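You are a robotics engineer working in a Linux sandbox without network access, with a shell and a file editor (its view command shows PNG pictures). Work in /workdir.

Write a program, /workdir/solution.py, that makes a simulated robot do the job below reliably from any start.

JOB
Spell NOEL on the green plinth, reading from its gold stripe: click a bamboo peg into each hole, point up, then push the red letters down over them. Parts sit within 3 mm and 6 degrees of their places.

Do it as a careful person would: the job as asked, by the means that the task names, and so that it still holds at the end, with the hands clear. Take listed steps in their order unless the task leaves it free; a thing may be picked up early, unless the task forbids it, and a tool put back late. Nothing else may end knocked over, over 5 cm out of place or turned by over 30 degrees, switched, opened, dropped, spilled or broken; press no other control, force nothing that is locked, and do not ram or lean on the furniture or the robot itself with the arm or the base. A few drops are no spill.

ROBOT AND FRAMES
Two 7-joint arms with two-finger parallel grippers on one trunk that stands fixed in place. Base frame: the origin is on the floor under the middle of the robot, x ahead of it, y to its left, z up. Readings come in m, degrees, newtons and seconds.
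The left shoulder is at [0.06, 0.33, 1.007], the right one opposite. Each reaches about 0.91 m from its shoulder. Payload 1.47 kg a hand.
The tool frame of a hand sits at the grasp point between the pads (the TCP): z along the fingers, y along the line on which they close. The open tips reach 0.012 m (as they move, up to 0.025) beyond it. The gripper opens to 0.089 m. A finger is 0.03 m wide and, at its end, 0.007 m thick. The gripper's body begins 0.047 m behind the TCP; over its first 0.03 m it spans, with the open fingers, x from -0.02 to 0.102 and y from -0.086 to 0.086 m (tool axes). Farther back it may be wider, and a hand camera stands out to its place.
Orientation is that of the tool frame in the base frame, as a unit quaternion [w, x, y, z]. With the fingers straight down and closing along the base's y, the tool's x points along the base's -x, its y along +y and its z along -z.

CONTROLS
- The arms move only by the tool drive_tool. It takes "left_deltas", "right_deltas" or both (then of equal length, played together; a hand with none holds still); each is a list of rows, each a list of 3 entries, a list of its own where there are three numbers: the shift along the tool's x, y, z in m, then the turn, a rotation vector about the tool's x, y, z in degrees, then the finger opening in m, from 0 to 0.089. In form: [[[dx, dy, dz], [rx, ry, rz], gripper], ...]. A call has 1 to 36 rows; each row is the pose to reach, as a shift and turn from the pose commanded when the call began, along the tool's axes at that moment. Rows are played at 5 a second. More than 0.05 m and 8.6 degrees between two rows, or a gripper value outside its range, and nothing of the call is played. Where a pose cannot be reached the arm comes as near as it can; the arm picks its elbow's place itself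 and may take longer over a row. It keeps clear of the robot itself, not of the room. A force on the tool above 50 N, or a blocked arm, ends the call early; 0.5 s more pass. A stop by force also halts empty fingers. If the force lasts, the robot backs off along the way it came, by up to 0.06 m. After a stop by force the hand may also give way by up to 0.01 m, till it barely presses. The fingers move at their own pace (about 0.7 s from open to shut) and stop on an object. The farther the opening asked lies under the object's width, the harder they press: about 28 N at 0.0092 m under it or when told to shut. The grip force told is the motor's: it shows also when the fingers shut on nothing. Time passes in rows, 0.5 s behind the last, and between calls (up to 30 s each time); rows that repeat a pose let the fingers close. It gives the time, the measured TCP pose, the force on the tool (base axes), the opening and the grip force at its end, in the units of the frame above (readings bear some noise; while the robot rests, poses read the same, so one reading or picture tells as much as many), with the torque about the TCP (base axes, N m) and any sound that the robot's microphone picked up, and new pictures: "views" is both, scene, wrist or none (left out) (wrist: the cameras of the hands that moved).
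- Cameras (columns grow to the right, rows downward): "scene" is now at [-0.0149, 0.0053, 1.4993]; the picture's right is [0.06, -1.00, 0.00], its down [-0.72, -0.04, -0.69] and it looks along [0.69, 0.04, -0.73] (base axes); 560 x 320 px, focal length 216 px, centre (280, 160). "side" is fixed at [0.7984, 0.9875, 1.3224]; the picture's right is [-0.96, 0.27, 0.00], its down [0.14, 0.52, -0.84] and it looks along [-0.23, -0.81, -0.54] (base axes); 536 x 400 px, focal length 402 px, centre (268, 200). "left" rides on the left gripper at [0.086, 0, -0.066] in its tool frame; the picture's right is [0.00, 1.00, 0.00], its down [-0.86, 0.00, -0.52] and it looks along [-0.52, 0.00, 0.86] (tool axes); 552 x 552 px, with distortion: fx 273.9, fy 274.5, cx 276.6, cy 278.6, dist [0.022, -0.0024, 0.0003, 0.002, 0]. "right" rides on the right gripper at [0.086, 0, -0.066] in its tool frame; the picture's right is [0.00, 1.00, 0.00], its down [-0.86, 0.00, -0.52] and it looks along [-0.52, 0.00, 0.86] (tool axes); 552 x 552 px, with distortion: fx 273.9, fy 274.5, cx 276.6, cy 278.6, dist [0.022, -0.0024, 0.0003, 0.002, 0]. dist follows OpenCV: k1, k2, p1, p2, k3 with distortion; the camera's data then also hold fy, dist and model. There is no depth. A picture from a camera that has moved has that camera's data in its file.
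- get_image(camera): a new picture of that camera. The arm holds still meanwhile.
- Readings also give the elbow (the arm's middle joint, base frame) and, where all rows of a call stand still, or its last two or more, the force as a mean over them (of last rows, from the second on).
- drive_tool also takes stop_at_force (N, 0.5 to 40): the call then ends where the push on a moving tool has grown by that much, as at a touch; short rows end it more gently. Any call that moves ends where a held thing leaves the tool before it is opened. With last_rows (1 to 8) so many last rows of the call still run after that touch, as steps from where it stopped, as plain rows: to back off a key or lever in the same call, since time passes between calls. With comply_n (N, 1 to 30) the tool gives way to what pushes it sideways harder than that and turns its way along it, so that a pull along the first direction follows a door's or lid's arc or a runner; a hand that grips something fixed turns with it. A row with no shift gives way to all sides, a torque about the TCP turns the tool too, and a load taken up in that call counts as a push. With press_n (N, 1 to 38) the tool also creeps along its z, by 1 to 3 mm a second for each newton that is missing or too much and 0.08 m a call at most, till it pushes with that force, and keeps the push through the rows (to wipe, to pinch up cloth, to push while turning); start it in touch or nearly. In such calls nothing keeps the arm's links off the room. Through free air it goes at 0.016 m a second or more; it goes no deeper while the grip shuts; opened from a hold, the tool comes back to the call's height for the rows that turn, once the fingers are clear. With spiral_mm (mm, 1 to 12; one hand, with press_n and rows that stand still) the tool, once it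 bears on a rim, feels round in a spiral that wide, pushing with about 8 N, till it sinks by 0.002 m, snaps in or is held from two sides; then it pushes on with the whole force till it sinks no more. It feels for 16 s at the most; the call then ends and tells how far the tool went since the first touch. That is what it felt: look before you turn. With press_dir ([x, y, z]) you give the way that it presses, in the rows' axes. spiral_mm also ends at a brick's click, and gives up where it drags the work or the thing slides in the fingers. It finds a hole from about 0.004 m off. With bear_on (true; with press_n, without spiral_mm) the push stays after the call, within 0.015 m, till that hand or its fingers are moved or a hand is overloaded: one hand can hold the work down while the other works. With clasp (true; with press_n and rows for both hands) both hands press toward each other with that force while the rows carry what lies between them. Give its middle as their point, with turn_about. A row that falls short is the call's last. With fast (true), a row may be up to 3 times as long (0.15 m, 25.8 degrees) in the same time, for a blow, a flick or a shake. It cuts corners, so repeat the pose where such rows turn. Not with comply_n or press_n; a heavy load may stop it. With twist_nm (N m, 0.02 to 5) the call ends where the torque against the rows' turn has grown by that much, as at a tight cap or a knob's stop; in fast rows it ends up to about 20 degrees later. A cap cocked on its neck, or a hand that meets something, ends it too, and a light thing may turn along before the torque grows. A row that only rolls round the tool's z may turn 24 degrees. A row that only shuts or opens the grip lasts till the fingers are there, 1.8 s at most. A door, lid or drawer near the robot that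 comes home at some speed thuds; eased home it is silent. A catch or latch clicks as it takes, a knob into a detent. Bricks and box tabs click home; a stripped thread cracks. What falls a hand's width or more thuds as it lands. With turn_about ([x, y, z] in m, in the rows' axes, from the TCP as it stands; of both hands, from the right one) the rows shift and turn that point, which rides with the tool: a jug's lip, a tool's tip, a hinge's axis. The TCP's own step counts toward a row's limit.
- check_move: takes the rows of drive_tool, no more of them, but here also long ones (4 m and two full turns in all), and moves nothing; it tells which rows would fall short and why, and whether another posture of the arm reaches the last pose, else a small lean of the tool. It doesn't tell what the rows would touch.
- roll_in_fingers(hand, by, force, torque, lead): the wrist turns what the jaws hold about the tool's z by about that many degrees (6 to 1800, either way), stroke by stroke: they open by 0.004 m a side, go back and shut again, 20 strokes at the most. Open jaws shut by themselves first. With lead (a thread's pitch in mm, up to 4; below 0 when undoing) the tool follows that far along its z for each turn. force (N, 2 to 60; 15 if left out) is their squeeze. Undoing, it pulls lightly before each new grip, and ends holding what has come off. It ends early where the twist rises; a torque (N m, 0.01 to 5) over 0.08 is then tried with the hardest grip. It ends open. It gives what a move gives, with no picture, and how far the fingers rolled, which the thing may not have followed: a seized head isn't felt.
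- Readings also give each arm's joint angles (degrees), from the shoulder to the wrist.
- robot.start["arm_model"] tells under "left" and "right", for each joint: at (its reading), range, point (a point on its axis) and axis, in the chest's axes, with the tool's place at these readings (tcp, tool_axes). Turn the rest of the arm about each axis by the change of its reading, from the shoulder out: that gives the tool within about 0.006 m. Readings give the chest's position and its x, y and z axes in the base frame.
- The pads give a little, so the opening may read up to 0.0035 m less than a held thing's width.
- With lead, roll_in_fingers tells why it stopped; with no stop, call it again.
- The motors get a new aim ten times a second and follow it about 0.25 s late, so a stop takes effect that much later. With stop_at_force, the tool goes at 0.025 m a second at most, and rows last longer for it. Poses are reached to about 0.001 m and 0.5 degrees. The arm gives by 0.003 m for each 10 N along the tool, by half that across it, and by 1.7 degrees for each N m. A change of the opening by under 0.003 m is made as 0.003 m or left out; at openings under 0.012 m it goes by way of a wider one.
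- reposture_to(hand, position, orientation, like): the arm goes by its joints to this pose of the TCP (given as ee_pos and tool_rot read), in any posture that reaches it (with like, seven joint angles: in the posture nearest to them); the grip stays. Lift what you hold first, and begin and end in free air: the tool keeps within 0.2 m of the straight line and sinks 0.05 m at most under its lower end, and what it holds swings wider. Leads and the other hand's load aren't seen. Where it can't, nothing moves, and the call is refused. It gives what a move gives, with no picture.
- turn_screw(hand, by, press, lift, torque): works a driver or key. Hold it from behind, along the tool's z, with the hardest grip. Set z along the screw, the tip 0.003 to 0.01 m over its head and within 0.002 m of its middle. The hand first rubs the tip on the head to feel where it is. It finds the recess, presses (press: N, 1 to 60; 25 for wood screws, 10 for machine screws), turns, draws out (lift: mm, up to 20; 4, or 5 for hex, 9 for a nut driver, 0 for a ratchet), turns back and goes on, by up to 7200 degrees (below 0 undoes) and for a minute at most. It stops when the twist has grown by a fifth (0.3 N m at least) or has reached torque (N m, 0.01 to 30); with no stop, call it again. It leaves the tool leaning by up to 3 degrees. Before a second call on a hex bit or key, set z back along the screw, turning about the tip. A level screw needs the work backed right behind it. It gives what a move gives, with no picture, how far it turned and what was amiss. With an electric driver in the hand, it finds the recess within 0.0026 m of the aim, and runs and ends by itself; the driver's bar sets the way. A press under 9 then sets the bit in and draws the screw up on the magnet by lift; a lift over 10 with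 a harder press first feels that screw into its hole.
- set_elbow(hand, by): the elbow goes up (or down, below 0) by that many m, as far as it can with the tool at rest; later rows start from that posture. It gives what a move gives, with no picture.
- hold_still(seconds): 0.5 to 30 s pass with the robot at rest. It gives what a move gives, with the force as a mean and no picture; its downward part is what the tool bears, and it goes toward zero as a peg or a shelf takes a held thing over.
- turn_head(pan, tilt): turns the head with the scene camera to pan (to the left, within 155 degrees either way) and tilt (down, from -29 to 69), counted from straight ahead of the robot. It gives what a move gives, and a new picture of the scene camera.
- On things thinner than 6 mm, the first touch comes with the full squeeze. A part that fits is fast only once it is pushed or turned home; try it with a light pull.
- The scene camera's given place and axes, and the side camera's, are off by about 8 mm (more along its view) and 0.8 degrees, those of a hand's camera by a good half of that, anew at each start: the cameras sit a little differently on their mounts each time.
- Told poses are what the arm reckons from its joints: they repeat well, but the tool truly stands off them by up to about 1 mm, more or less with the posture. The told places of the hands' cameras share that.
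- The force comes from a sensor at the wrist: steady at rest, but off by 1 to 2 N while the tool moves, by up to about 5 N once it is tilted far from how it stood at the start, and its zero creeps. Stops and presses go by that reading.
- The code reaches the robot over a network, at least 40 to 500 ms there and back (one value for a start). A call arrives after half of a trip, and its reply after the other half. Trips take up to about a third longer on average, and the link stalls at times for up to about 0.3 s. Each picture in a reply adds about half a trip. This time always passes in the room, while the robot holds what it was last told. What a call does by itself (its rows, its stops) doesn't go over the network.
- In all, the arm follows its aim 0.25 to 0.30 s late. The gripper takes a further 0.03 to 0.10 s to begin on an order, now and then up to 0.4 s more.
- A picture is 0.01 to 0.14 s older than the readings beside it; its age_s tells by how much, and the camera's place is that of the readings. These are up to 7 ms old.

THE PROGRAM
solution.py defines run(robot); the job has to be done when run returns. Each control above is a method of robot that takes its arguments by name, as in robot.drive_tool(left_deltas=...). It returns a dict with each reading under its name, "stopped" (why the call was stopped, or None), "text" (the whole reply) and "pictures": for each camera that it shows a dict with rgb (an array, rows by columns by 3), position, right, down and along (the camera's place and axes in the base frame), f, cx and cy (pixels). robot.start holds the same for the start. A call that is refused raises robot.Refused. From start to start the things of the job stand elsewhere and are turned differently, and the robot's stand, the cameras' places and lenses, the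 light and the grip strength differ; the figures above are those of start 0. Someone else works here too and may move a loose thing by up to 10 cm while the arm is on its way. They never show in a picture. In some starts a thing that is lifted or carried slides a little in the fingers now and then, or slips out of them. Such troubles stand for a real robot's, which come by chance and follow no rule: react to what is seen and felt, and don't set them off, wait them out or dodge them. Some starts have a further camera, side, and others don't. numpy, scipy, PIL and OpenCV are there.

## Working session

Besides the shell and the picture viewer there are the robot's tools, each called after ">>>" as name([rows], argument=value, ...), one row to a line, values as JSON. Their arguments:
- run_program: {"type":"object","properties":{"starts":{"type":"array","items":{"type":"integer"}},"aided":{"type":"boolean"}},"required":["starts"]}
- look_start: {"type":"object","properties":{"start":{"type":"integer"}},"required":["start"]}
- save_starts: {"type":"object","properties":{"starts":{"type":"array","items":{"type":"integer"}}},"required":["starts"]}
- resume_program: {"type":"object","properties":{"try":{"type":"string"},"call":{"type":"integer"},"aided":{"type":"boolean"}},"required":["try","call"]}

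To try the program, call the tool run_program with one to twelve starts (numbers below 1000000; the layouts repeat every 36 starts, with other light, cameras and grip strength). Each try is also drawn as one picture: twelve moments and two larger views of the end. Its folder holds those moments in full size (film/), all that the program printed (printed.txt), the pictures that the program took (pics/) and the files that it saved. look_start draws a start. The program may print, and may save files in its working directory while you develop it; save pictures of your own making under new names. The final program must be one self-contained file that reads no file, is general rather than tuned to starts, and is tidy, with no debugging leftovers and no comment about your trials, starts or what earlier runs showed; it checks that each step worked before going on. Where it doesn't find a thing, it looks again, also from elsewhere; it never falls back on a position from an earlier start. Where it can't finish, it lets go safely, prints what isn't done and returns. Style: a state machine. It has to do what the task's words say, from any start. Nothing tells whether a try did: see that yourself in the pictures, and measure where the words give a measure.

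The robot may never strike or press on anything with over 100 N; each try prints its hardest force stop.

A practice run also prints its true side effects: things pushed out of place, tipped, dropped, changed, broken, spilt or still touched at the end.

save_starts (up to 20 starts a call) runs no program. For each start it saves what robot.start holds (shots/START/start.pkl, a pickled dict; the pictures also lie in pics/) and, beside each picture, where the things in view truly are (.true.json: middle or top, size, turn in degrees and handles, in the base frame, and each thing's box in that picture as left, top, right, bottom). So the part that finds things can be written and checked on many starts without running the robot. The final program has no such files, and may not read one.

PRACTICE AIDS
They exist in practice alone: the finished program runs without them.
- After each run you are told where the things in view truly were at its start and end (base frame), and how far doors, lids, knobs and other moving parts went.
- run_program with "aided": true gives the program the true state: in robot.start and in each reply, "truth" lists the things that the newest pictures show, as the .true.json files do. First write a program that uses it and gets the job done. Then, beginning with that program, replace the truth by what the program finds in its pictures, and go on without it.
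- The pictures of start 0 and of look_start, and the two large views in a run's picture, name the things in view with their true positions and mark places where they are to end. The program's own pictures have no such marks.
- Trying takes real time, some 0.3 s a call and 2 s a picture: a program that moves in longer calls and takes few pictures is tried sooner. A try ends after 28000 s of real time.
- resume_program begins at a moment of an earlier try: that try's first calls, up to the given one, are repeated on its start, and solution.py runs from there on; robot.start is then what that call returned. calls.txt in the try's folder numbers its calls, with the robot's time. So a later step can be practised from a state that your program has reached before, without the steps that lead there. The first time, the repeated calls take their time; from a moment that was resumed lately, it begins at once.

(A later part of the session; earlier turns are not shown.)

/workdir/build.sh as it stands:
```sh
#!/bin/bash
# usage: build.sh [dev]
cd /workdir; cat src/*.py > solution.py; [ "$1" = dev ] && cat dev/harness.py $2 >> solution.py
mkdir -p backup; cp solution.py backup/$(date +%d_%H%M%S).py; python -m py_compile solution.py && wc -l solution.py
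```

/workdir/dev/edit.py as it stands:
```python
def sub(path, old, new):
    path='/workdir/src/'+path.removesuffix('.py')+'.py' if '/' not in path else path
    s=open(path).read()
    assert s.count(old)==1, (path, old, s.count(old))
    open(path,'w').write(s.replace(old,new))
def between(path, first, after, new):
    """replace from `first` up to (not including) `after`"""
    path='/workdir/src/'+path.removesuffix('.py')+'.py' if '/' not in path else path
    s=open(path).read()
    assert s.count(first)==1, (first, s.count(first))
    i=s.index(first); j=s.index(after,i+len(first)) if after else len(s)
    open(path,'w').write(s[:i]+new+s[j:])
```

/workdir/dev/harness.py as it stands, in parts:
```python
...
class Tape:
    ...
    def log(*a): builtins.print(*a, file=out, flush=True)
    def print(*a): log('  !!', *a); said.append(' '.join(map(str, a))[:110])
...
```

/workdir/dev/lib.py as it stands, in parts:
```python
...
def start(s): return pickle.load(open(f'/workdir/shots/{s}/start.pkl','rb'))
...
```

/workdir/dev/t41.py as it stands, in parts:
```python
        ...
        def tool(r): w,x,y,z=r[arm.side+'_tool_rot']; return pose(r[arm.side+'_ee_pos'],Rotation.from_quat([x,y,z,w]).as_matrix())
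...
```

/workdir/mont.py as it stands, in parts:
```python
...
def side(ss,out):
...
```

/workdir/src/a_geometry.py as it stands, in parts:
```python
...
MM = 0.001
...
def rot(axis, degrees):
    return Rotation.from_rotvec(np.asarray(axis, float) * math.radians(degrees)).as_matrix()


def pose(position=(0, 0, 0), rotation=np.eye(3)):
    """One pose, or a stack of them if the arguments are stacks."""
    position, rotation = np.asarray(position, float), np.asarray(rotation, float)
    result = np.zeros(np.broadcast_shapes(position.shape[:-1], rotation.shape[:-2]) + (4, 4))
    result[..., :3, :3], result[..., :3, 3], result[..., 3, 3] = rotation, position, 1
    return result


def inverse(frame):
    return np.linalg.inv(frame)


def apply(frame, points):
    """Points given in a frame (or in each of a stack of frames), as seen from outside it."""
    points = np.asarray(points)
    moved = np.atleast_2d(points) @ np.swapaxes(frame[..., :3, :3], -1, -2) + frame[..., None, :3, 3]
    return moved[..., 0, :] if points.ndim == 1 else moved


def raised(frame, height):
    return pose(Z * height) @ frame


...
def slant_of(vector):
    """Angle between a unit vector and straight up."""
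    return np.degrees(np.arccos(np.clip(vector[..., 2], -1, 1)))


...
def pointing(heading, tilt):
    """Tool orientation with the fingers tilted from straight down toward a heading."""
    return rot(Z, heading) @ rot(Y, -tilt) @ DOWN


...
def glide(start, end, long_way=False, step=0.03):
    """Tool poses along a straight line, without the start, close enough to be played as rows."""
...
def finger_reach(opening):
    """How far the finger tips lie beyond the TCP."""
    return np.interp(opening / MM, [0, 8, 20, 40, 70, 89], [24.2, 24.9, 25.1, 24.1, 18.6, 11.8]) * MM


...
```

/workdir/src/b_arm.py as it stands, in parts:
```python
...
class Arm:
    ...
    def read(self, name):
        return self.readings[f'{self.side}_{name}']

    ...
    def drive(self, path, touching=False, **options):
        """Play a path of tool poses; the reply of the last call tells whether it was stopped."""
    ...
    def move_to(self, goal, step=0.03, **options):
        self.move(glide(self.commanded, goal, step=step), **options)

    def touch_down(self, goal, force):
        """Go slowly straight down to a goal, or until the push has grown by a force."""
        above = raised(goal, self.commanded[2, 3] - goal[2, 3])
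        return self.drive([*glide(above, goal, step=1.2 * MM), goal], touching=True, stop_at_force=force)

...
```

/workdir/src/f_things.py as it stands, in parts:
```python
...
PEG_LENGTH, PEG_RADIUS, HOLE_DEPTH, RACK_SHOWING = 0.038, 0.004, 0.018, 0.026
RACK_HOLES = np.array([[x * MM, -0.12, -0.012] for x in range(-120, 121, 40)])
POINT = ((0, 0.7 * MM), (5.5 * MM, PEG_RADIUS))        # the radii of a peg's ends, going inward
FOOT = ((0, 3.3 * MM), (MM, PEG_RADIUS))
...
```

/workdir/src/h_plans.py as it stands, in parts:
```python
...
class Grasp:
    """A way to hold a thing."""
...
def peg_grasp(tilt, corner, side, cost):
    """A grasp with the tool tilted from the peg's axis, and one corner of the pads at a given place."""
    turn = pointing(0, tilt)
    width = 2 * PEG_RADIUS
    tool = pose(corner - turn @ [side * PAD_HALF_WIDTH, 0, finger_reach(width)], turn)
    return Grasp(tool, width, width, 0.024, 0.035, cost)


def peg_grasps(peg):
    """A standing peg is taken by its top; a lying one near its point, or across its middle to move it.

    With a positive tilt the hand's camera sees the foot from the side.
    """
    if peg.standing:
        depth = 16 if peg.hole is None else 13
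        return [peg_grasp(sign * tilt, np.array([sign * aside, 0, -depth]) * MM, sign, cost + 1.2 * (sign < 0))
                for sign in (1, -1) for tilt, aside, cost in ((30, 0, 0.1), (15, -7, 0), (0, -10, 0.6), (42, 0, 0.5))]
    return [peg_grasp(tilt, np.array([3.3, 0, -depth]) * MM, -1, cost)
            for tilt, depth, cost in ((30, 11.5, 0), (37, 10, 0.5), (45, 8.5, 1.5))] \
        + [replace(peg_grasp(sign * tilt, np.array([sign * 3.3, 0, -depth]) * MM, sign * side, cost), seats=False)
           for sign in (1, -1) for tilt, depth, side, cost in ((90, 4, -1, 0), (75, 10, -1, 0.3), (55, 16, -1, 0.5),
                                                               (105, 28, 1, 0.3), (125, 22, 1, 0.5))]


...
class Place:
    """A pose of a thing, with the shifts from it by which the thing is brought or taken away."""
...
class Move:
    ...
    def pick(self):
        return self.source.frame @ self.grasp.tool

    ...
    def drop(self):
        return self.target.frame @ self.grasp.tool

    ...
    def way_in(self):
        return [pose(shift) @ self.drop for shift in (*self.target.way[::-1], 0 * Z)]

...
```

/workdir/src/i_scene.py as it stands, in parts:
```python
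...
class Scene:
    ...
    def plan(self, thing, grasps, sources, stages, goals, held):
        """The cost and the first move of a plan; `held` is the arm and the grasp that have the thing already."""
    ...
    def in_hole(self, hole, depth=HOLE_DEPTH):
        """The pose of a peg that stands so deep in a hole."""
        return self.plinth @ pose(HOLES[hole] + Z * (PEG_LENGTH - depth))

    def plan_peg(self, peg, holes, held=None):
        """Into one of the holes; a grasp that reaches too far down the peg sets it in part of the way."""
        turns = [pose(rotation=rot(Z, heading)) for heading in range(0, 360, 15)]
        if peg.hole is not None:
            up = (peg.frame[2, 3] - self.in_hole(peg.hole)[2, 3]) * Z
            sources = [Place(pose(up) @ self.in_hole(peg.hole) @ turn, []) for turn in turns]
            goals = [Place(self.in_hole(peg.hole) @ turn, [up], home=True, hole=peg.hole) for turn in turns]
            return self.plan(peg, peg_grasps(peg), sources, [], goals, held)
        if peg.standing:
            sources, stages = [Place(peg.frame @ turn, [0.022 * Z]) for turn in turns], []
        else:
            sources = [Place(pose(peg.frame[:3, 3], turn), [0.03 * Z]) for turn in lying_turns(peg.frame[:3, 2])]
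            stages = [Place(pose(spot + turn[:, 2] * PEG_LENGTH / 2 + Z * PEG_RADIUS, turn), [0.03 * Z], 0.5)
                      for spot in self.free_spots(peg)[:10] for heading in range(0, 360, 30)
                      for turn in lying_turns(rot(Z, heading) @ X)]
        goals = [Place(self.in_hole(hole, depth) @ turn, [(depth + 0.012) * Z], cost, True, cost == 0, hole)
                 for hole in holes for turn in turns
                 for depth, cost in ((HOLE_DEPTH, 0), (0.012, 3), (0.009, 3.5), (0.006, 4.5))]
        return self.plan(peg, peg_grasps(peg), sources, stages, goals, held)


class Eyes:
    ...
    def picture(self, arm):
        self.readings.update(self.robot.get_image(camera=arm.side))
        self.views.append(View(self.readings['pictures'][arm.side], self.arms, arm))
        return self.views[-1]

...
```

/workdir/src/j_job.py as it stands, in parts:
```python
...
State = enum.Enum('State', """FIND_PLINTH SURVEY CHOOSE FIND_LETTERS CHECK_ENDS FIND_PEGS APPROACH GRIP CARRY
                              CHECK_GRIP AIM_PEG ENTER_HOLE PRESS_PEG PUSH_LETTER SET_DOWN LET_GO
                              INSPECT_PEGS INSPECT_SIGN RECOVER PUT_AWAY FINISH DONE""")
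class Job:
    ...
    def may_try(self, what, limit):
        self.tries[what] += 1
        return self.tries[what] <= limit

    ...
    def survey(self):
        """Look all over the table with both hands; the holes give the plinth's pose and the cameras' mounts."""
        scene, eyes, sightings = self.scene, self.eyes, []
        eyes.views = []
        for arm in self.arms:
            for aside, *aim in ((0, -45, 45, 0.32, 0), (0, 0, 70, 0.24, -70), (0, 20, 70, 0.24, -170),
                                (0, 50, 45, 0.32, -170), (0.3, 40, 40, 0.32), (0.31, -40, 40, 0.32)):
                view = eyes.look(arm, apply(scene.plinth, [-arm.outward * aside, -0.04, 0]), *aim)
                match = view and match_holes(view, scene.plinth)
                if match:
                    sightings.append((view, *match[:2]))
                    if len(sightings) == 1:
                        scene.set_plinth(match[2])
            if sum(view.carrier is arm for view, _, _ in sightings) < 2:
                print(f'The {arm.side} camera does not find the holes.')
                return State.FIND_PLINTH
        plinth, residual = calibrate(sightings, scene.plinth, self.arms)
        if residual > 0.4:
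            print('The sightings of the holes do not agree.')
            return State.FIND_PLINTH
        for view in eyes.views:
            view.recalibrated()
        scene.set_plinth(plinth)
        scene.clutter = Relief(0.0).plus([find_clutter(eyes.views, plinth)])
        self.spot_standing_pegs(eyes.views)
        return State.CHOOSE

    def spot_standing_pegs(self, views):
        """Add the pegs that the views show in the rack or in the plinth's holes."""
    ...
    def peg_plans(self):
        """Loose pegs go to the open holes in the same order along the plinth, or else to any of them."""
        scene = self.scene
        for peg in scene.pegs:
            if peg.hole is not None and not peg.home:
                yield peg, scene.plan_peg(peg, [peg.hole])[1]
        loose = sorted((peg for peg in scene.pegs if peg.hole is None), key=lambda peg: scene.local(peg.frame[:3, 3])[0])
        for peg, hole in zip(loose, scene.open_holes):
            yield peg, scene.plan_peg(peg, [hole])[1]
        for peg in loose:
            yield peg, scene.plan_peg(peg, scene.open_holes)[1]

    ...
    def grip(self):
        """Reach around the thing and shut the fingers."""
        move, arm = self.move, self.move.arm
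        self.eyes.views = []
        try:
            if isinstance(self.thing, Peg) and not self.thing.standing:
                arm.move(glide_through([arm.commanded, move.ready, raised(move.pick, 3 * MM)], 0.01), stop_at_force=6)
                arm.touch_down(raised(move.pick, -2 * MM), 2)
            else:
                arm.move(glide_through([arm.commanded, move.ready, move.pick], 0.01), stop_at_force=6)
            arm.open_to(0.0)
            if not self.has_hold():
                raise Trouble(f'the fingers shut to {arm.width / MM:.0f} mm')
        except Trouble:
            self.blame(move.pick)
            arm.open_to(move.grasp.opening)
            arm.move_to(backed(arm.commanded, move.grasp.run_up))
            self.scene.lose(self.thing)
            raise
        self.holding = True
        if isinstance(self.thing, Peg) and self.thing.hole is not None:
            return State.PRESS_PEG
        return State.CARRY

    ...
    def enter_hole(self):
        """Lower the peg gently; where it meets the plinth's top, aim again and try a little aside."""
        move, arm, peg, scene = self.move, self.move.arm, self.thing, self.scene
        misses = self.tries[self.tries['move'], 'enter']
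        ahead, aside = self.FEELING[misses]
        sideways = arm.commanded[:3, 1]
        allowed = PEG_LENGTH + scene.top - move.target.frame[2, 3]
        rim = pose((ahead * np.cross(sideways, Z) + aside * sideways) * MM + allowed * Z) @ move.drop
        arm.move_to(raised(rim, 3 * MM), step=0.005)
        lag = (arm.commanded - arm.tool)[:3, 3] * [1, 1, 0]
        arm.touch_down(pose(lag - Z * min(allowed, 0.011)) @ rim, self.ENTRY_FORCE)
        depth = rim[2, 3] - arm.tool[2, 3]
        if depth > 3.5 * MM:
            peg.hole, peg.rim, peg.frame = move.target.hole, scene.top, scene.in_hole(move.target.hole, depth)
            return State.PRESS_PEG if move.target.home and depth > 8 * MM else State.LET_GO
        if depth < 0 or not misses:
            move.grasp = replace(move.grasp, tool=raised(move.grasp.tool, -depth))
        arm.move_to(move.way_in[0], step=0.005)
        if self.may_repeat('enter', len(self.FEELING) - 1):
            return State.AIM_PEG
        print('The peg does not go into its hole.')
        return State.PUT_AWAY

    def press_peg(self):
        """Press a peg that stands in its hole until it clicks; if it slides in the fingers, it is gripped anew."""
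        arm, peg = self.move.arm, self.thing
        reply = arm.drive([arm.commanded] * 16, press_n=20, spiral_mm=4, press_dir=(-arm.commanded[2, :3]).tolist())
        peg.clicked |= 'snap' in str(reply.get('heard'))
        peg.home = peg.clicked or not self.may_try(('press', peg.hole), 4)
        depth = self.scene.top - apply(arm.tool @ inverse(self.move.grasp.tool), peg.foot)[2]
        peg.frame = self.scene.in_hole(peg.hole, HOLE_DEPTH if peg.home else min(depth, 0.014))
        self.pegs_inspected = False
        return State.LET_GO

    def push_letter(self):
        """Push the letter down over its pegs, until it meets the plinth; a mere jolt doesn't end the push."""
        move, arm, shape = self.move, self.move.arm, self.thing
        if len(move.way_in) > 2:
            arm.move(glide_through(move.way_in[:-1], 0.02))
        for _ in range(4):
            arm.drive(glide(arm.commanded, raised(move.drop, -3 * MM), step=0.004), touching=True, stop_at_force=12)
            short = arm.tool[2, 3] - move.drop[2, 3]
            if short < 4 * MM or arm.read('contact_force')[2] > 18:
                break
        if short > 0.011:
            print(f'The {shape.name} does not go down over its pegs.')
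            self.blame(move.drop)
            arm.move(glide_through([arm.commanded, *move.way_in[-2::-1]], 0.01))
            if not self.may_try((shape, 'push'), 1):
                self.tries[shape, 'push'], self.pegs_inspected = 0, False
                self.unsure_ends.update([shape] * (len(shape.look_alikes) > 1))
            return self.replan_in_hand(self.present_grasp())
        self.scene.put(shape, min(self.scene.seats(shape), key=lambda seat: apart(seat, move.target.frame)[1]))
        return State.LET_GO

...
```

View /workdir/v/a.png

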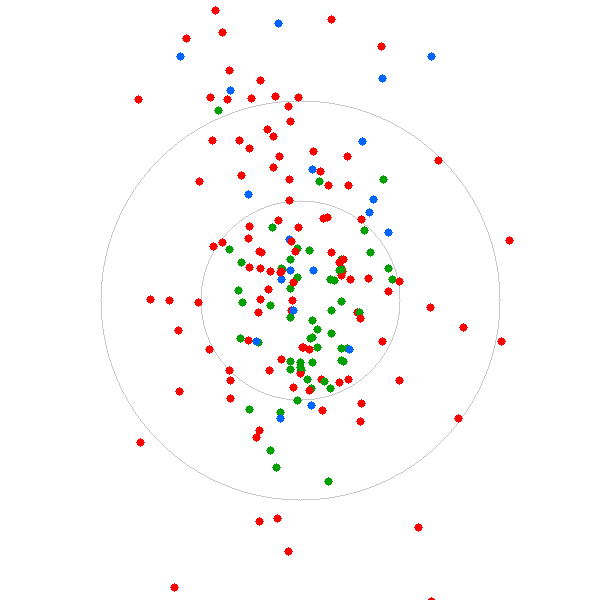

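```bash
cd /workdir/dev; cat edit.py; cat > p.py <<'E'
from edit import *
between('h_plans.py','def peg_grasps(peg):','    return [peg_grasp(tilt, np.array([3.3','''def peg_grasps(peg):
    """A standing peg is taken by its top; a lying one near its point, or across its middle to move it.

    With a positive tilt the hand's camera sees the foot from the side.
    """
    if peg.standing:
        return [peg_grasp(sign * tilt, np.array([sign * aside, 0, -22]) * MM, sign, cost + 1.2 * (sign < 0))
                for sign in (1, -1) for tilt, aside, cost in ((30, -3, 0.2), (15, -7, 0), (0, -10, 0.6), (42, 0, 0.6))]
''')
sub('h_plans.py','''def peg_grasps(peg):''','''def finger_presses():
    """The ends of the shut fingers on a peg's point."""
    return [Grasp(pose(rotation=pointing(0, tilt)) @ pose(-Z * finger_reach(0)), 0.0, 0.0, 0.0, 0.02, abs(tilt - 5) / 20)
            for tilt in (0, 15, 25, 35, 45, -15, -30)]


def peg_grasps(peg):''')
between('i_scene.py','    def plan_peg(self, peg, holes, held=None):','        if peg.standing:','''    def plan_press(self, peg):
        """For a peg that stands in its hole."""
        up = (peg.frame[2, 3] - self.in_hole(peg.hole)[2, 3]) * Z
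        sources = [Place(pose(up) @ self.in_hole(peg.hole) @ turn, []) for turn in PEG_TURNS]
        goals = [Place(self.in_hole(peg.hole) @ turn, [up], home=True, hole=peg.hole) for turn in PEG_TURNS]
        return self.plan(peg, finger_presses(), sources, [], goals, None)

    def plan_peg(self, peg, holes, held=None):
        """Into one of the holes, as far as it goes without a press, or as far as the grasp allows."""
''')
sub('i_scene.py','[Place(peg.frame @ turn, [0.022 * Z]) for turn in turns]','[Place(peg.frame @ turn, [0.022 * Z]) for turn in PEG_TURNS]')
between('i_scene.py','        goals = [Place(self.in_hole(hole, depth)','        return self.plan(peg, peg_grasps(peg), sources, stages','''        goals = [Place(self.in_hole(hole, depth) @ turn, [(depth + 0.012) * Z], cost, exacting=True, hole=hole)
                 for hole in holes for turn in PEG_TURNS for depth, cost in ((0.012, 0), (0.009, 0.7), (0.006, 2))]
''')
sub('f_things.py','''POINT = ((0''','''PEG_TURNS = [pose(rotation=rot(Z, heading)) for heading in range(0, 360, 15)]
POINT = ((0''')
sub('j_job.py','scene.plan_peg(peg, [peg.hole])[1]','scene.plan_press(peg)[1]')
sub('j_job.py','''            return State.CHOOSE
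        return State.GRIP
''','''            return State.CHOOSE
        return State.PRESS_PEG if isinstance(thing, Peg) and thing.hole is not None else State.GRIP
''')
sub('j_job.py','''        if isinstance(self.thing, Peg) and self.thing.hole is not None:
            return State.PRESS_PEG
''','')
sub('j_job.py','return State.PRESS_PEG if move.target.home and depth > 8 * MM else State.LET_GO','return State.LET_GO')
between('j_job.py','    def press_peg(self):','    def push_letter(self):','''    def press_peg(self):
        """Press on the point of a peg that stands in its hole, with the shut fingers, until it clicks."""
        move, arm, peg = self.move, self.move.arm, self.thing
        arm.move_to(raised(move.pick, 8 * MM), step=0.008)
        force = 22 if self.may_try(('press', peg.hole), 1) else 32
        reply = arm.drive(glide(arm.commanded, raised(move.drop, -0.012), step=1.5 * MM), touching=True, stop_at_force=force)
        proud = arm.tool[2, 3] - move.drop[2, 3]
        print('PRESS', slant_of(-move.pick[:3, 2]).round(), ((arm.tool - move.drop)[:3, 3] * 1e3).round(1), arm.read('contact_force'), reply.get('heard'))
        peg.clicked |= 'snap' in str(reply.get('heard'))
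        peg.home = peg.clicked or self.tries['press', peg.hole] >= 3
        peg.frame = self.scene.in_hole(peg.hole, HOLE_DEPTH - np.clip(proud, 0, 0.012) * (not peg.home))
        self.pegs_inspected = False
        arm.move_to(raised(move.pick, 0.015), step=0.01)
        return State.CHOOSE

''')
E
python p.py; cat > o_entry.py <<'E'
PEGS_ONLY=True
_instrument=instrument
def instrument(job,tape,log):
    rng=np.random.default_rng(zlib.crc32(tape.start['pictures']['scene']['rgb'].tobytes())); count=[rng.integers(4)]
    def enter_hole(self=job):
        move, arm, peg, scene = self.move, self.move.arm, self.thing, self.scene
        n=self.tries[self.tries['move'],'enter']; self.tries[self.tries['move'],'enter']+=1
        y=arm.commanded[:3,1]; x=np.cross(y,Z); down=(-arm.commanded[2,:3]).tolist()
        a=rng.uniform(0,6.28); r=1.3*(n<2); off=(r*math.cos(a)-.3,r*math.sin(a))
        allowed = PEG_LENGTH + scene.top - move.target.frame[2, 3]
        rim = pose((off[0]*x+off[1]*y)*MM + allowed * Z) @ move.drop
        arm.move_to(raised(rim, 3 * MM), step=0.005)
        arm.touch_down(raised(rim,-allowed),4); d0=(rim[2,3]-arm.tool[2,3])*1e3; t0=arm.tool; T0=self.readings['time_s']; k='-'; reply={}
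        if d0<2.5:
            k='ABCD'[count[0]%4]; count[0]+=1; c=arm.commanded
            if k=='A': reply=arm.drive([c]*10,press_n=8,spiral_mm=3,press_dir=down)
            if k=='B': reply=arm.drive([c]*10,press_n=4,spiral_mm=3,press_dir=down)
            if k=='C': reply=arm.drive([pose((x*math.cos(i*.7)+y*math.sin(i*.7))*(.6+i*.05)*MM)@c for i in range(36)],press_n=4,comply_n=4,press_dir=down)
            if k=='D': reply=arm.drive([pose((x*np.interp(i,[0,10,35],[0,-2,2])+y*2*math.sin(i*1.05))*MM)@c for i in range(36)],press_n=4,comply_n=4,press_dir=down)
        d1=(rim[2,3]-arm.tool[2,3])*1e3; t1=arm.tool; T1=self.readings['time_s']; F=arm.read('contact_force')
        if 2.5<d1<9: arm.drive([arm.commanded]*6,press_n=7,comply_n=2,press_dir=down)
        d2=(rim[2,3]-arm.tool[2,3])*1e3
        self.eyes.picture(arm); self.eyes.views=[]; c=apply(arm.tool@inverse(move.grasp.tool),-Z*.019); t=min(tape.pegs,key=lambda t:np.linalg.norm(c-t['centre']))
        log(f"ENTRY {k} n{n} tool {slant_of(-t0[:3,2]):.0f} off {off[0]:.1f} {off[1]:.1f} depth {d0:.1f} {d1:.1f} {d2:.1f} true {(.795-t['centre'][2])*1e3:.0f} tilt {t['tilt']:.0f} moved {(t1-t0)[:3,3]@x*1e3:.1f} {(t1-t0)[:3,3]@y*1e3:.1f} {T1-T0:.0f}s F {F}",str(reply.get('stopped'))[19:60])
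        depth=d2*MM
        if depth>3.5*MM and n>=2:
            peg.hole, peg.rim, peg.frame = move.target.hole, scene.top, scene.in_hole(move.target.hole, depth); return State.LET_GO
        if d0<2.5 and n==0: move.grasp = replace(move.grasp, tool=raised(move.grasp.tool, -d0*MM))
        arm.drive(glide(arm.commanded,raised(arm.commanded,max(depth,0)+.004),step=.003),touching=True)
        arm.move_to(move.way_in[0], step=0.005)
        return State.AIM_PEG if n<5 else State.PUT_AWAY
    job.enter_hole=enter_hole; job.MOST_MOVES=20; job.MOST_SEARCHES=0
    _instrument(job,tape,log)
E
cd ..; ./build.sh dev dev/o_entry.py; python -c "import solution"
```

```text
def sub(path, old, new):
    path='/workdir/src/'+path.removesuffix('.py')+'.py' if '/' not in path else path
    s=open(path).read()
    assert s.count(old)==1, (path, old, s.count(old))
    open(path,'w').write(s.replace(old,new))
def between(path, first, after, new):
    """replace from `first` up to (not including) `after`"""
    path='/workdir/src/'+path.removesuffix('.py')+'.py' if '/' not in path else path
    s=open(path).read()
    assert s.count(first)==1, (first, s.count(first))
    i=s.index(first); j=s.index(after,i+len(first)) if after else len(s)
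    open(path,'w').write(s[:i]+new+s[j:])
2442 solution.py
```

>>> run_program(starts=[9,2,1,12,3,21], aided=true)

```text
start 9: the program ran to its end; ended at 463 s after 318 calls; force stops 0; side effects: none; picture: runs/022_start9/film.png
truly, at the start (base frame, m): tall letter n middle [0.544, -0.202, 0.807], turned -53.0 degrees; tall letter o middle [0.74, 0.248, 0.807], turned -19.0 degrees; tall letter e middle [0.656, -0.231, 0.807], turned 171.0 degrees; tall letter l middle [0.56, 0.288, 0.807], turned 171.0 degrees; bamboo peg middle [0.575, 0.15, 0.771], turned -90.0 degrees; bamboo peg middle [0.575, 0.11, 0.771], turned -90.0 degrees; bamboo peg middle [0.575, 0.07, 0.771], turned -90.0 degrees; bamboo peg middle [0.575, 0.03, 0.771], turned -90.0 degrees; bamboo peg middle [0.575, -0.01, 0.771], turned -90.0 degrees; bamboo peg middle [0.575, -0.05, 0.771], turned -90.0 degrees; bamboo peg middle [0.575, -0.09, 0.771], turned -90.0 degrees; sign kit board middle [0.635, 0.03, 0.752], turned -90.0 degrees; sign plinth middle [0.695, 0.03, 0.764], turned -90.0 degrees; foam number three middle [0.908, -0.255, 0.762], turned 114.0 degrees; round template middle [0.904, -0.238, 0.74], turned -90.0 degrees
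truly, at the end (base frame, m): tall letter n middle [0.544, -0.202, 0.807], turned -53.0 degrees; tall letter o middle [0.74, 0.248, 0.807], turned -19.0 degrees; tall letter e middle [0.656, -0.231, 0.807], turned 171.0 degrees; tall letter l middle [0.56, 0.288, 0.807], turned 171.0 degrees; bamboo peg middle [0.625, 0.138, 0.756], turned -113.0 degrees; bamboo peg middle [0.696, 0.178, 0.783], turned -77.0 degrees; bamboo peg middle [0.639, 0.084, 0.756], turned 149.0 degrees; bamboo peg middle [0.696, 0.128, 0.784], turned -70.0 degrees; bamboo peg middle [0.703, 0.085, 0.78], turned -25.0 degrees; bamboo peg middle [0.695, 0.009, 0.782], turned -87.0 degrees; bamboo peg middle [0.575, -0.09, 0.771], turned -90.0 degrees
truly, parts that move: second pink pin box lid turns from 0 (shut) to 95 (open) degrees: -0 at the start, -0 to -0 on the way, -0 at the end
t=463 calls=318 PRESS 0.0 [  0.3   0.  -12.1] [0.5, -0.5, -0.1] None | PRESS 0.0 [  0.6  -0.1 -11.9] [0.3, -0.6, -0.1] None | PRESS 15.0 [ 1.6 -0.9  4.8] [-0.2, -0.2, 2.3] None | PRESS 15.0 [ 2.2 -1.6  4.2] [-5.1, 2.6, 18.6] None | PRESS 15.0 [ 2.2 -1.4  4.1] [-4.7, 2.5, 18.1] None | The E has been moved. | The E cannot be found. | Not done: no peg is clicked into hole 1; no peg is clicked into hole 2; no peg is clicked into hole 3; no peg

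start 2: the program ran to its end; ended at 281 s after 180 calls; force stops 1, the hardest at 50 N; side effects: none; picture: runs/022_start2/film.png
truly, at the start (base frame, m): tall letter n middle [0.488, -0.346, 0.807], turned 132.0 degrees; tall letter o middle [0.561, 0.326, 0.807], turned 79.0 degrees; tall letter e middle [0.625, -0.249, 0.807], turned -139.0 degrees; tall letter l middle [0.552, 0.243, 0.807], turned 174.0 degrees; bamboo peg middle [0.475, 0.1, 0.771], turned -90.0 degrees; bamboo peg middle [0.475, 0.06, 0.771], turned -90.0 degrees; bamboo peg middle [0.475, 0.02, 0.771], turned -90.0 degrees; bamboo peg middle [0.475, -0.02, 0.771], turned -90.0 degrees; bamboo peg middle [0.475, -0.06, 0.771], turned -90.0 degrees; bamboo peg middle [0.475, -0.1, 0.771], turned -90.0 degrees; bamboo peg middle [0.475, -0.14, 0.771], turned -90.0 degrees; sign plinth middle [0.595, -0.02, 0.764], turned -90.0 degrees; sign kit board middle [0.535, -0.02, 0.752], turned -90.0 degrees; foam letter b middle [0.783, -0.044, 0.761], turned 171.0 degrees; number one template middle [0.803, 0.166, 0.74], turned -90.0 degrees; set square middle [0.786, 0.091, 0.741], turned -178.0 degrees
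truly, at the end (base frame, m): tall letter n middle [0.492, -0.346, 0.807], turned 132.0 degrees; tall letter o middle [0.565, 0.327, 0.807], turned 79.0 degrees; tall letter e middle [0.629, -0.248, 0.807], turned -139.0 degrees; tall letter l middle [0.556, 0.244, 0.807], turned 174.0 degrees; bamboo peg middle [0.599, 0.124, 0.791], turned -44.0 degrees; bamboo peg middle [0.481, 0.304, 0.756], turned -18.0 degrees; bamboo peg middle [0.501, 0.237, 0.756], turned -74.0 degrees; bamboo peg middle [0.457, 0.307, 0.756], turned 146.0 degrees; bamboo peg middle [0.479, -0.059, 0.771], turned -90.0 degrees; bamboo peg middle [0.479, -0.099, 0.771], turned -90.0 degrees; bamboo peg middle [0.479, -0.139, 0.771], turned -90.0 degrees
truly, parts that move: second pink pin box lid turns from 0 (shut) to 95 (open) degrees: -0 at the start, -0 to -0 on the way, -0 at the end
t=281 calls=180 The peg has turned by 5 degrees in the fingers. | The peg has turned by 4 degrees in the fingers. | ENTER_HOLE: the left hand did not get there (stopped in row 9 (left hand): the force on the tool passed its li | There is no way on with the peg as it sits in the fingers. | The peg is not where it was. | The peg is not where it was. | The peg is not where it was. | Not done: no peg is clicked into hole 1; no peg is clicked into hole 2; no peg is clicked into hole 3; no peg

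start 1: the program ran to its end; ended at 312 s after 187 calls; force stops 0; side effects: none; picture: runs/022_start1/film.png
truly, at the start (base frame, m): tall letter n middle [0.724, -0.32, 0.807], turned 9.0 degrees; tall letter o middle [0.692, 0.259, 0.807], turned 171.0 degrees; tall letter e middle [0.606, -0.282, 0.807], turned 152.0 degrees; tall letter l middle [0.584, 0.381, 0.807], turned 149.0 degrees; bamboo peg middle [0.625, 0.15, 0.771], turned -90.0 degrees; bamboo peg middle [0.625, 0.11, 0.771], turned -90.0 degrees; bamboo peg middle [0.625, 0.07, 0.771], turned -90.0 degrees; bamboo peg middle [0.625, 0.03, 0.771], turned -90.0 degrees; bamboo peg middle [0.625, -0.01, 0.771], turned -90.0 degrees; bamboo peg middle [0.625, -0.05, 0.771], turned -90.0 degrees; bamboo peg middle [0.625, -0.09, 0.771], turned -90.0 degrees
truly, at the end (base frame, m): tall letter n middle [0.724, -0.32, 0.807], turned 9.0 degrees; tall letter o middle [0.692, 0.259, 0.807], turned 170.0 degrees; tall letter e middle [0.606, -0.282, 0.807], turned 152.0 degrees; tall letter l middle [0.584, 0.381, 0.807], turned 149.0 degrees; bamboo peg middle [0.72, 0.186, 0.78], turned 36.0 degrees; bamboo peg middle [0.741, 0.195, 0.78], turned 21.0 degrees; bamboo peg middle [0.633, 0.291, 0.756], turned -33.0 degrees; bamboo peg middle [0.612, 0.257, 0.756], turned -33.0 degrees; bamboo peg middle [0.598, 0.282, 0.756], turned -123.0 degrees; bamboo peg middle [0.691, 0.333, 0.756], turned -45.0 degrees; bamboo peg middle [0.759, 0.18, 0.78], turned -46.0 degrees
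truly, parts that move: second pink pin box lid turns from 0 (shut) to 95 (open) degrees: -0 at the start, -0 to -0 on the way, -0 at the end
t=312 calls=187 The peg has slid far in the fingers. | The peg has slid far in the fingers. | The peg has slid far in the fingers. | The peg has slid far in the fingers. | The peg has slid far in the fingers. | PUT_AWAY: the left hand did not get there (out of reach) | The peg has slid far in the fingers. | Not done: no peg is clicked into hole 1; no peg is clicked into hole 2; no peg is clicked into hole 3; no peg

start 12: the program ran to its end; ended at 563 s after 332 calls; force stops 0; side effects: none; picture: runs/022_start12/film.png
truly, at the start (base frame, m): tall letter n middle [0.614, -0.189, 0.807], turned -74.0 degrees; tall letter o middle [0.529, 0.145, 0.807], turned 76.0 degrees; tall letter e middle [0.747, -0.412, 0.755], turned -150.0 degrees; tall letter l middle [0.731, 0.308, 0.807], turned 95.0 degrees; bamboo peg middle [0.575, 0.15, 0.771], turned -90.0 degrees; bamboo peg middle [0.575, 0.11, 0.771], turned -90.0 degrees; bamboo peg middle [0.575, 0.07, 0.771], turned -90.0 degrees; bamboo peg middle [0.575, 0.03, 0.771], turned -90.0 degrees; bamboo peg middle [0.575, -0.01, 0.771], turned -90.0 degrees; bamboo peg middle [0.575, -0.05, 0.771], turned -90.0 degrees; bamboo peg middle [0.575, -0.09, 0.771], turned -90.0 degrees; sign kit board middle [0.635, 0.03, 0.752], turned -90.0 degrees; sign plinth middle [0.695, 0.03, 0.764], turned -90.0 degrees
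truly, at the end (base frame, m): tall letter n middle [0.547, -0.209, 0.767], turned -74.0 degrees; tall letter o middle [0.53, 0.145, 0.807], turned 76.0 degrees; tall letter e middle [0.747, -0.412, 0.755], turned -150.0 degrees; tall letter l middle [0.732, 0.308, 0.807], turned 95.0 degrees; bamboo peg middle [0.697, 0.193, 0.78], turned 178.0 degrees; bamboo peg middle [0.696, 0.129, 0.783], turned -134.0 degrees; bamboo peg middle [0.696, 0.072, 0.782], turned -103.0 degrees; bamboo peg middle [0.696, 0.01, 0.782], turned -84.0 degrees; bamboo peg middle [0.695, -0.037, 0.78], turned -5.0 degrees; bamboo peg middle [0.576, -0.05, 0.771], turned -90.0 degrees; bamboo peg middle [0.576, -0.09, 0.771], turned -90.0 degrees
truly, parts that move: second pink pin box lid turns from 0 (shut) to 95 (open) degrees: -0 at the start, -0 to -0 on the way, -0 at the end
t=563 calls=332 PRESS 0.0 [ 1.7 -0.3  6. ] [-0.7, 0.1, 2.4] None | PRESS 0.0 [ 1.2 -0.9  3.6] [-6.8, 2.8, 20.7] None | PRESS 0.0 [ 2.8 -2.3  4. ] [-7.0, 2.0, 19.7] None | PRESS 15.0 [ 0.5 -1.   6. ] [-0.4, 0.0, 4.5] None | PRESS 15.0 [ 2.3 -1.8  5.3] [-7.1, 3.8, 21.0] None | PRESS 15.0 [ 2.3 -1.8  3.7] [-5.4, 2.2, 19.5] None | The peg is not where it was. | Not done: no peg is clicked into hole 1; no peg is clicked into hole 2; no peg is clicked into hole 3; no peg

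start 3: the program ran to its end; ended at 504 s after 319 calls; force stops 0; side effects: none; picture: runs/022_start3/film.png
truly, at the start (base frame, m): tall letter n middle [0.54, -0.29, 0.807], turned -107.0 degrees; tall letter o middle [0.686, 0.391, 0.807], turned -52.0 degrees; tall letter e middle [0.647, -0.29, 0.807], turned -50.0 degrees; tall letter l middle [0.586, 0.301, 0.807], turned -95.0 degrees; bamboo peg middle [0.525, 0.15, 0.771], turned -90.0 degrees; bamboo peg middle [0.525, 0.11, 0.771], turned -90.0 degrees; bamboo peg middle [0.525, 0.07, 0.771], turned -90.0 degrees; bamboo peg middle [0.525, 0.03, 0.771], turned -90.0 degrees; bamboo peg middle [0.525, -0.01, 0.771], turned -90.0 degrees; bamboo peg middle [0.525, -0.05, 0.771], turned -90.0 degrees; bamboo peg middle [0.525, -0.09, 0.771], turned -90.0 degrees; sign kit board middle [0.585, 0.03, 0.752], turned -90.0 degrees; sign plinth middle [0.645, 0.03, 0.764], turned -90.0 degrees
truly, at the end (base frame, m): tall letter n middle [0.54, -0.29, 0.807], turned -107.0 degrees; tall letter o middle [0.687, 0.391, 0.807], turned -52.0 degrees; tall letter e middle [0.647, -0.29, 0.807], turned -50.0 degrees; tall letter l middle [0.586, 0.301, 0.807], turned -95.0 degrees; bamboo peg middle [0.645, 0.179, 0.783], turned -86.0 degrees; bamboo peg middle [0.645, 0.129, 0.782], turned -86.0 degrees; bamboo peg middle [0.645, 0.072, 0.782], turned -82.0 degrees; bamboo peg middle [0.645, 0.01, 0.782], turned -93.0 degrees; bamboo peg middle [0.645, -0.022, 0.782], turned -86.0 degrees; bamboo peg middle [0.525, -0.05, 0.771], turned -90.0 degrees; bamboo peg middle [0.525, -0.09, 0.771], turned -90.0 degrees
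truly, parts that move: second pink pin box lid turns from 0 (shut) to 95 (open) degrees: -0 at the start, -0 to -0 on the way, -0 at the end
t=504 calls=319 PRESS 0.0 [ 0.6 -0.9  3. ] [-6.6, 2.5, 21.1] None | PRESS 0.0 [ 1.4 -2.9  5. ] [-0.8, 0.3, 2.2] None | PRESS 0.0 [ 2.9 -2.   4.2] [-5.4, 1.9, 20.7] None | PRESS 0.0 [ 2.7 -1.7  3.5] [-6.6, 3.4, 21.7] None | PRESS 0.0 [ 2.1 -1.5  3.9] [-5.6, 3.2, 19.3] None | PRESS 0.0 [ 2.3 -1.4  3.3] [-5.3, 4.1, 18.6] None | PRESS 0.0 [ 1.9 -1.4  3.1] [-4.6, 2.5, 18.4] None | Not done: no peg is clicked into hole 1; no peg is clicked into hole 2; no peg is clicked into hole 3; no peg

start 21: the program ran to its end; ended at 578 s after 310 calls; force stops 0; side effects: none; picture: runs/022_start21/film.png
truly, at the start (base frame, m): tall letter n middle [0.705, -0.284, 0.807], turned -98.0 degrees; tall letter o middle [0.641, 0.247, 0.807], turned 56.0 degrees; tall letter e middle [0.721, -0.096, 0.807], turned 89.0 degrees; tall letter l middle [0.712, 0.309, 0.807], turned -79.0 degrees; bamboo peg middle [0.675, 0.15, 0.771], turned -90.0 degrees; bamboo peg middle [0.675, 0.11, 0.771], turned -90.0 degrees; bamboo peg middle [0.675, 0.07, 0.771], turned -90.0 degrees; bamboo peg middle [0.675, 0.03, 0.771], turned -90.0 degrees; bamboo peg middle [0.675, -0.01, 0.771], turned -90.0 degrees; bamboo peg middle [0.675, -0.05, 0.771], turned -90.0 degrees; bamboo peg middle [0.675, -0.09, 0.771], turned -90.0 degrees; sign kit board middle [0.735, 0.03, 0.752], turned -90.0 degrees
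truly, at the end (base frame, m): tall letter n middle [0.705, -0.284, 0.807], turned -98.0 degrees; tall letter o middle [0.641, 0.247, 0.807], turned 56.0 degrees; tall letter e middle [0.721, -0.096, 0.807], turned 89.0 degrees; tall letter l middle [0.713, 0.309, 0.807], turned -79.0 degrees; bamboo peg middle [0.795, 0.178, 0.783], turned -116.0 degrees; bamboo peg middle [0.811, 0.129, 0.78], turned -89.0 degrees; bamboo peg middle [0.796, 0.071, 0.783], turned -89.0 degrees; bamboo peg middle [0.796, 0.009, 0.784], turned -81.0 degrees; bamboo peg middle [0.795, -0.023, 0.783], turned -74.0 degrees; bamboo peg middle [0.675, -0.05, 0.771], turned -90.0 degrees; bamboo peg middle [0.675, -0.09, 0.771], turned -90.0 degrees
t=578 calls=310 PRESS 25.0 [  0.1  -0.5 -10.7] [-1.3, -0.3, 1.3] None | PRESS 25.0 [ 1.8 -0.4  8.3] [-1.5, -0.4, 2.4] None | PRESS 25.0 [ 1.5 -2.4  6.9] [-9.3, 2.1, 18.7] None | PRESS 25.0 [ 1.3 -2.3  6.7] [-10.0, 2.3, 18.3] None | PRESS 25.0 [ 0.7 -1.   7.4] [-0.7, -0.5, 2.1] None | PRESS 25.0 [0.7 0.4 5.4] [-9.0, 4.1, 18.8] None | PRESS 25.0 [0.4 0.1 4.7] [-12.1, 4.6, 18.5] None | Not done: no peg is clicked into hole 1; no peg is clicked into hole 2; no peg is clicked into hole 3; no peg
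```

```bash
cd /workdir; for s in 9 2 1 12 3 21; do echo "== $s"; grep -h "^ENTRY" runs/022_start$s/log.txt | sed 's/ENTRY //; s/F \[.*\] /|/' | cut -c1-112; done | head -130
```

```text
== 9
B n0 tool 15 off 1.0 -0.1 depth 0.0 5.5 11.7 true 12 tilt 0 moved -1.0 -0.2 5s |left hand): it sank and bears ag
C n1 tool 1 off 1.0 0.3 depth 1.8 8.8 8.9 true 7 tilt 5 moved 0.7 -0.5 8s |
- n2 tool 3 off -0.3 -0.0 depth 3.6 3.6 5.9 true 5 tilt 3 moved 0.0 0.0 0s |
- n0 tool 15 off -1.6 0.1 depth 3.0 3.0 3.6 true 0 tilt 1 moved 0.0 0.0 0s |
D n1 tool 15 off -0.3 -1.3 depth 0.3 2.9 4.0 true 1 tilt 1 moved 0.5 -0.7 8s |
- n2 tool 15 off -0.3 -0.0 depth 2.9 2.9 4.0 true 1 tilt 1 moved 0.0 0.0 0s |
A n0 tool 16 off -0.1 1.3 depth -1.4 10.5 10.5 true 8 tilt 8 moved 0.1 -0.8 12s |left hand): it sank and bears a
- n1 tool 17 off 1.0 -0.2 depth 9.9 9.9 9.9 true 2 tilt 1 moved 0.0 0.0 0s |
- n2 tool 17 off -0.3 0.0 depth 11.5 11.5 11.5 true 4 tilt 1 moved 0.0 0.0 0s |
B n0 tool 15 off 0.5 1.0 depth -1.3 8.9 9.6 true 7 tilt 4 moved 0.4 0.5 13s |left hand): it sank and bears again
- n1 tool 8 off 0.2 1.2 depth 4.4 4.4 4.5 true 0 tilt 10 moved 0.0 0.0 0s |
- n2 tool 8 off -0.3 0.0 depth 4.9 4.9 4.9 true 0 tilt 10 moved 0.0 0.0 0s |
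C n0 tool 15 off 0.4 -1.1 depth -0.2 9.0 12.0 true 12 tilt 0 moved 0.2 -0.5 8s |
D n1 tool 15 off -1.3 0.9 depth 0.2 0.5 0.5 true 0 tilt 2 moved 1.9 -1.1 8s |
A n2 tool 15 off -0.3 -0.0 depth 1.6 13.4 13.4 true 13 tilt 1 moved -0.3 0.2 3s |left hand): it sank and bears a
== 2
D n0 tool 15 off -0.0 1.3 depth -0.2 11.6 11.6 true 12 tilt 1 moved 1.0 -0.6 8s |
A n1 tool 15 off -1.6 -0.2 depth 0.1 8.3 8.4 true 4 tilt 11 moved -1.1 -0.6 10s |left hand): it sank and bears a
- n2 tool 0 off -0.3 -0.0 depth 5.2 5.2 5.3 true 0 tilt 4 moved 0.0 0.0 0s |
B n0 tool 15 off 1.0 -0.0 depth -4.5 1.1 1.1 true 0 tilt 10 moved 2.3 1.0 6s |left hand): it sank and bears agai
- n0 tool 58 off -0.8 1.2 depth 12.5 12.5 12.5 true 4 tilt 16 moved 0.0 0.0 0s |
== 1
D n0 tool 15 off 0.9 -0.4 depth 0.4 6.8 11.9 true 12 tilt 3 moved 1.3 -0.6 8s |
A n1 tool 9 off -0.7 1.2 depth -0.0 10.5 10.5 true 7 tilt 5 moved 3.5 -1.6 17s |
- n2 tool 4 off -0.3 -0.0 depth 4.4 4.4 4.4 true 0 tilt 6 moved 0.0 0.0 0s |
B n0 tool 15 off -0.1 1.3 depth -6.2 1.6 1.6 true 0 tilt 4 moved 0.5 3.7 8s |left hand): it sank and bears again
- n1 tool 8 off 0.2 -1.2 depth 9.5 9.5 9.5 true 0 tilt 19 moved 0.0 0.0 0s |
- n2 tool 8 off -0.3 0.0 depth 9.7 9.7 9.7 true 0 tilt 19 moved 0.0 0.0 0s |
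== 12
A n0 tool 15 off -1.1 1.0 depth -0.1 15.2 15.2 true 13 tilt 0 moved 1.9 -1.3 10s |left hand): it sank and bears 
- n1 tool 8 off 0.3 -1.1 depth 3.5 3.5 6.4 true 3 tilt 5 moved 0.0 0.0 0s |
- n2 tool 8 off -0.3 -0.0 depth 3.6 3.6 3.6 true 0 tilt 5 moved 0.0 0.0 0s |
- n0 tool 15 off 0.9 0.6 depth 5.9 5.9 12.1 true 12 tilt 0 moved 0.0 0.0 0s |
B n1 tool 15 off -0.2 -1.3 depth 1.0 6.5 12.3 true 12 tilt 0 moved -0.1 1.8 4s |left hand): it sank and bears ag
C n2 tool 15 off -0.3 -0.0 depth 1.0 12.3 12.3 true 12 tilt 0 moved -0.2 -1.9 8s |
D n0 tool 15 off -0.9 -1.2 depth 0.6 5.9 9.3 true 9 tilt 2 moved -0.0 -0.1 8s |
A n1 tool 15 off 0.8 -0.6 depth -0.7 5.4 12.8 true 11 tilt 3 moved -0.7 3.8 11s |left hand): it sank and bears a
B n2 tool 15 off -0.3 0.0 depth 2.0 6.3 6.6 true 4 tilt 7 moved 4.0 -2.3 11s |left hand): it sank and bears agai
C n0 tool 15 off 0.7 0.8 depth 0.2 6.4 6.9 true 6 tilt 2 moved -0.2 0.6 8s |
D n1 tool 15 off -0.2 -1.3 depth 0.1 5.7 6.6 true 6 tilt 3 moved 0.3 0.3 8s |
A n2 tool 15 off -0.3 0.0 depth 2.0 11.9 11.9 true 12 tilt 2 moved 0.2 -0.2 3s |left hand): it sank and bears ag
B n0 tool 15 off -1.2 -0.9 depth -0.2 6.4 11.3 true 11 tilt 3 moved 2.8 -0.6 6s |left hand): it sank and bears a
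C n1 tool 15 off -1.6 -0.0 depth 0.3 0.6 0.6 true 0 tilt 4 moved -0.7 -0.2 8s |
D n2 tool 15 off -0.3 -0.0 depth 0.9 0.9 0.9 true 0 tilt 8 moved 1.1 -1.1 8s |
A n3 tool 15 off -0.3 0.0 depth 1.3 3.3 3.3 true 0 tilt 12 moved -3.8 0.2 17s |
- n4 tool 12 off -0.3 0.0 depth 3.7 3.7 3.7 true 0 tilt 16 moved 0.0 0.0 0s |
== 3
C n0 tool 15 off -0.6 -1.3 depth 0.9 12.2 12.2 true 13 tilt 0 moved -0.3 -0.4 8s |
- n1 tool 15 off -1.3 0.8 depth 3.7 3.7 10.4 true 12 tilt 0 moved 0.0 0.0 0s |
D n2 tool 15 off -0.3 0.0 depth -0.4 11.2 11.2 true 13 tilt 1 moved 0.2 -0.0 8s |
A n0 tool 15 off -1.4 -0.8 depth -0.0 13.2 13.2 true 13 tilt 1 moved -0.1 0.2 3s |left hand): it sank and bears 
B n1 tool 15 off 0.9 0.5 depth 0.5 4.9 11.8 true 12 tilt 0 moved -0.0 -0.4 4s |left hand): it sank and bears aga
C n2 tool 15 off -0.3 0.0 depth 1.2 12.3 12.3 true 12 tilt 0 moved -1.2 0.7 8s |
D n0 tool 15 off -1.1 1.0 depth -1.2 5.2 10.4 true 12 tilt 1 moved 0.3 -0.5 8s |
A n1 tool 15 off -1.0 -1.1 depth 0.2 13.9 13.9 true 13 tilt 2 moved -0.3 1.8 6s |left hand): it sank and bears a
B n2 tool 13 off -0.3 -0.0 depth 1.1 7.8 13.4 true 12 tilt 3 moved 2.7 -2.3 6s |left hand): it sank and bears ag
C n0 tool 15 off 0.4 1.1 depth 0.1 0.5 0.5 true 0 tilt 4 moved 0.6 0.1 8s |
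D n1 tool 15 off -0.9 -1.1 depth 0.4 0.9 0.9 true 0 tilt 8 moved 1.3 0.2 8s |
A n2 tool 15 off -0.3 0.0 depth 1.0 6.7 6.7 true 4 tilt 10 moved 0.9 0.5 12s |left hand): it sank and bears agai
B n0 tool 15 off -1.1 1.0 depth -0.4 5.9 11.7 true 12 tilt 1 moved 0.1 -2.1 4s |left hand): it sank and bears ag
C n1 tool 15 off 0.6 -1.0 depth 0.4 12.3 12.3 true 12 tilt 1 moved 0.5 1.4 8s |
D n2 tool 15 off -0.3 0.0 depth 2.0 12.4 12.4 true 12 tilt 2 moved -0.2 0.1 8s |
== 21
A n0 tool 15 off -0.7 1.2 depth 1.8 13.8 13.8 true 13 tilt 1 moved 0.3 0.0 3s |left hand): it sank and bears aga
B n1 tool 15 off -1.3 0.9 depth 0.0 10.5 10.5 true 12 tilt 1 moved -0.1 1.1 6s |left hand): it sank and bears ag
C n2 tool 15 off -0.3 -0.0 depth -1.1 4.5 10.5 true 12 tilt 2 moved 0.2 0.0 8s |
D n0 tool 30 off -1.5 -0.4 depth 0.3 5.1 11.5 true 11 tilt 1 moved 2.1 0.1 8s |
A n1 tool 30 off -1.3 0.9 depth 0.4 4.0 4.0 true 0 tilt 15 moved -0.4 -0.5 17s |
- n2 tool 21 off -0.3 -0.0 depth 4.0 4.0 4.0 true 0 tilt 24 moved 0.0 0.0 0s |
- n0 tool 30 off -1.5 0.4 depth 5.2 5.2 11.1 true 12 tilt 2 moved 0.0 0.0 0s |
B n1 tool 30 off 1.0 0.3 depth -0.5 5.7 11.1 true 12 tilt 3 moved -1.7 0.3 4s |left hand): it sank and bears aga
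- n2 tool 30 off -0.3 0.0 depth 3.2 3.2 9.7 true 10 tilt 3 moved 0.0 0.0 0s |
C n0 tool 30 off -1.5 0.5 depth 0.3 12.1 12.1 true 13 tilt 1 moved 0.6 -0.2 8s |
D n1 tool 30 off 1.0 -0.2 depth -0.9 0.3 0.3 true 1 tilt 4 moved -0.4 0.7 8s |
A n2 tool 30 off -0.3 -0.0 depth 0.5 11.0 11.0 true 12 tilt 2 moved -1.3 0.4 5s |left hand): it sank and bears a
B n0 tool 41 off 0.9 -0.6 depth -0.4 6.1 11.6 true 12 tilt 2 moved -3.3 1.6 9s |left hand): it sank and bears ag
- n1 tool 42 off -0.4 1.3 depth 4.5 4.5 11.5 true 12 tilt 1 moved 0.0 0.0 0s |
C n2 tool 42 off -0.3 -0.0 depth 1.1 6.3 12.7 true 12 tilt 0 moved 0.2 -1.0 8s |
```

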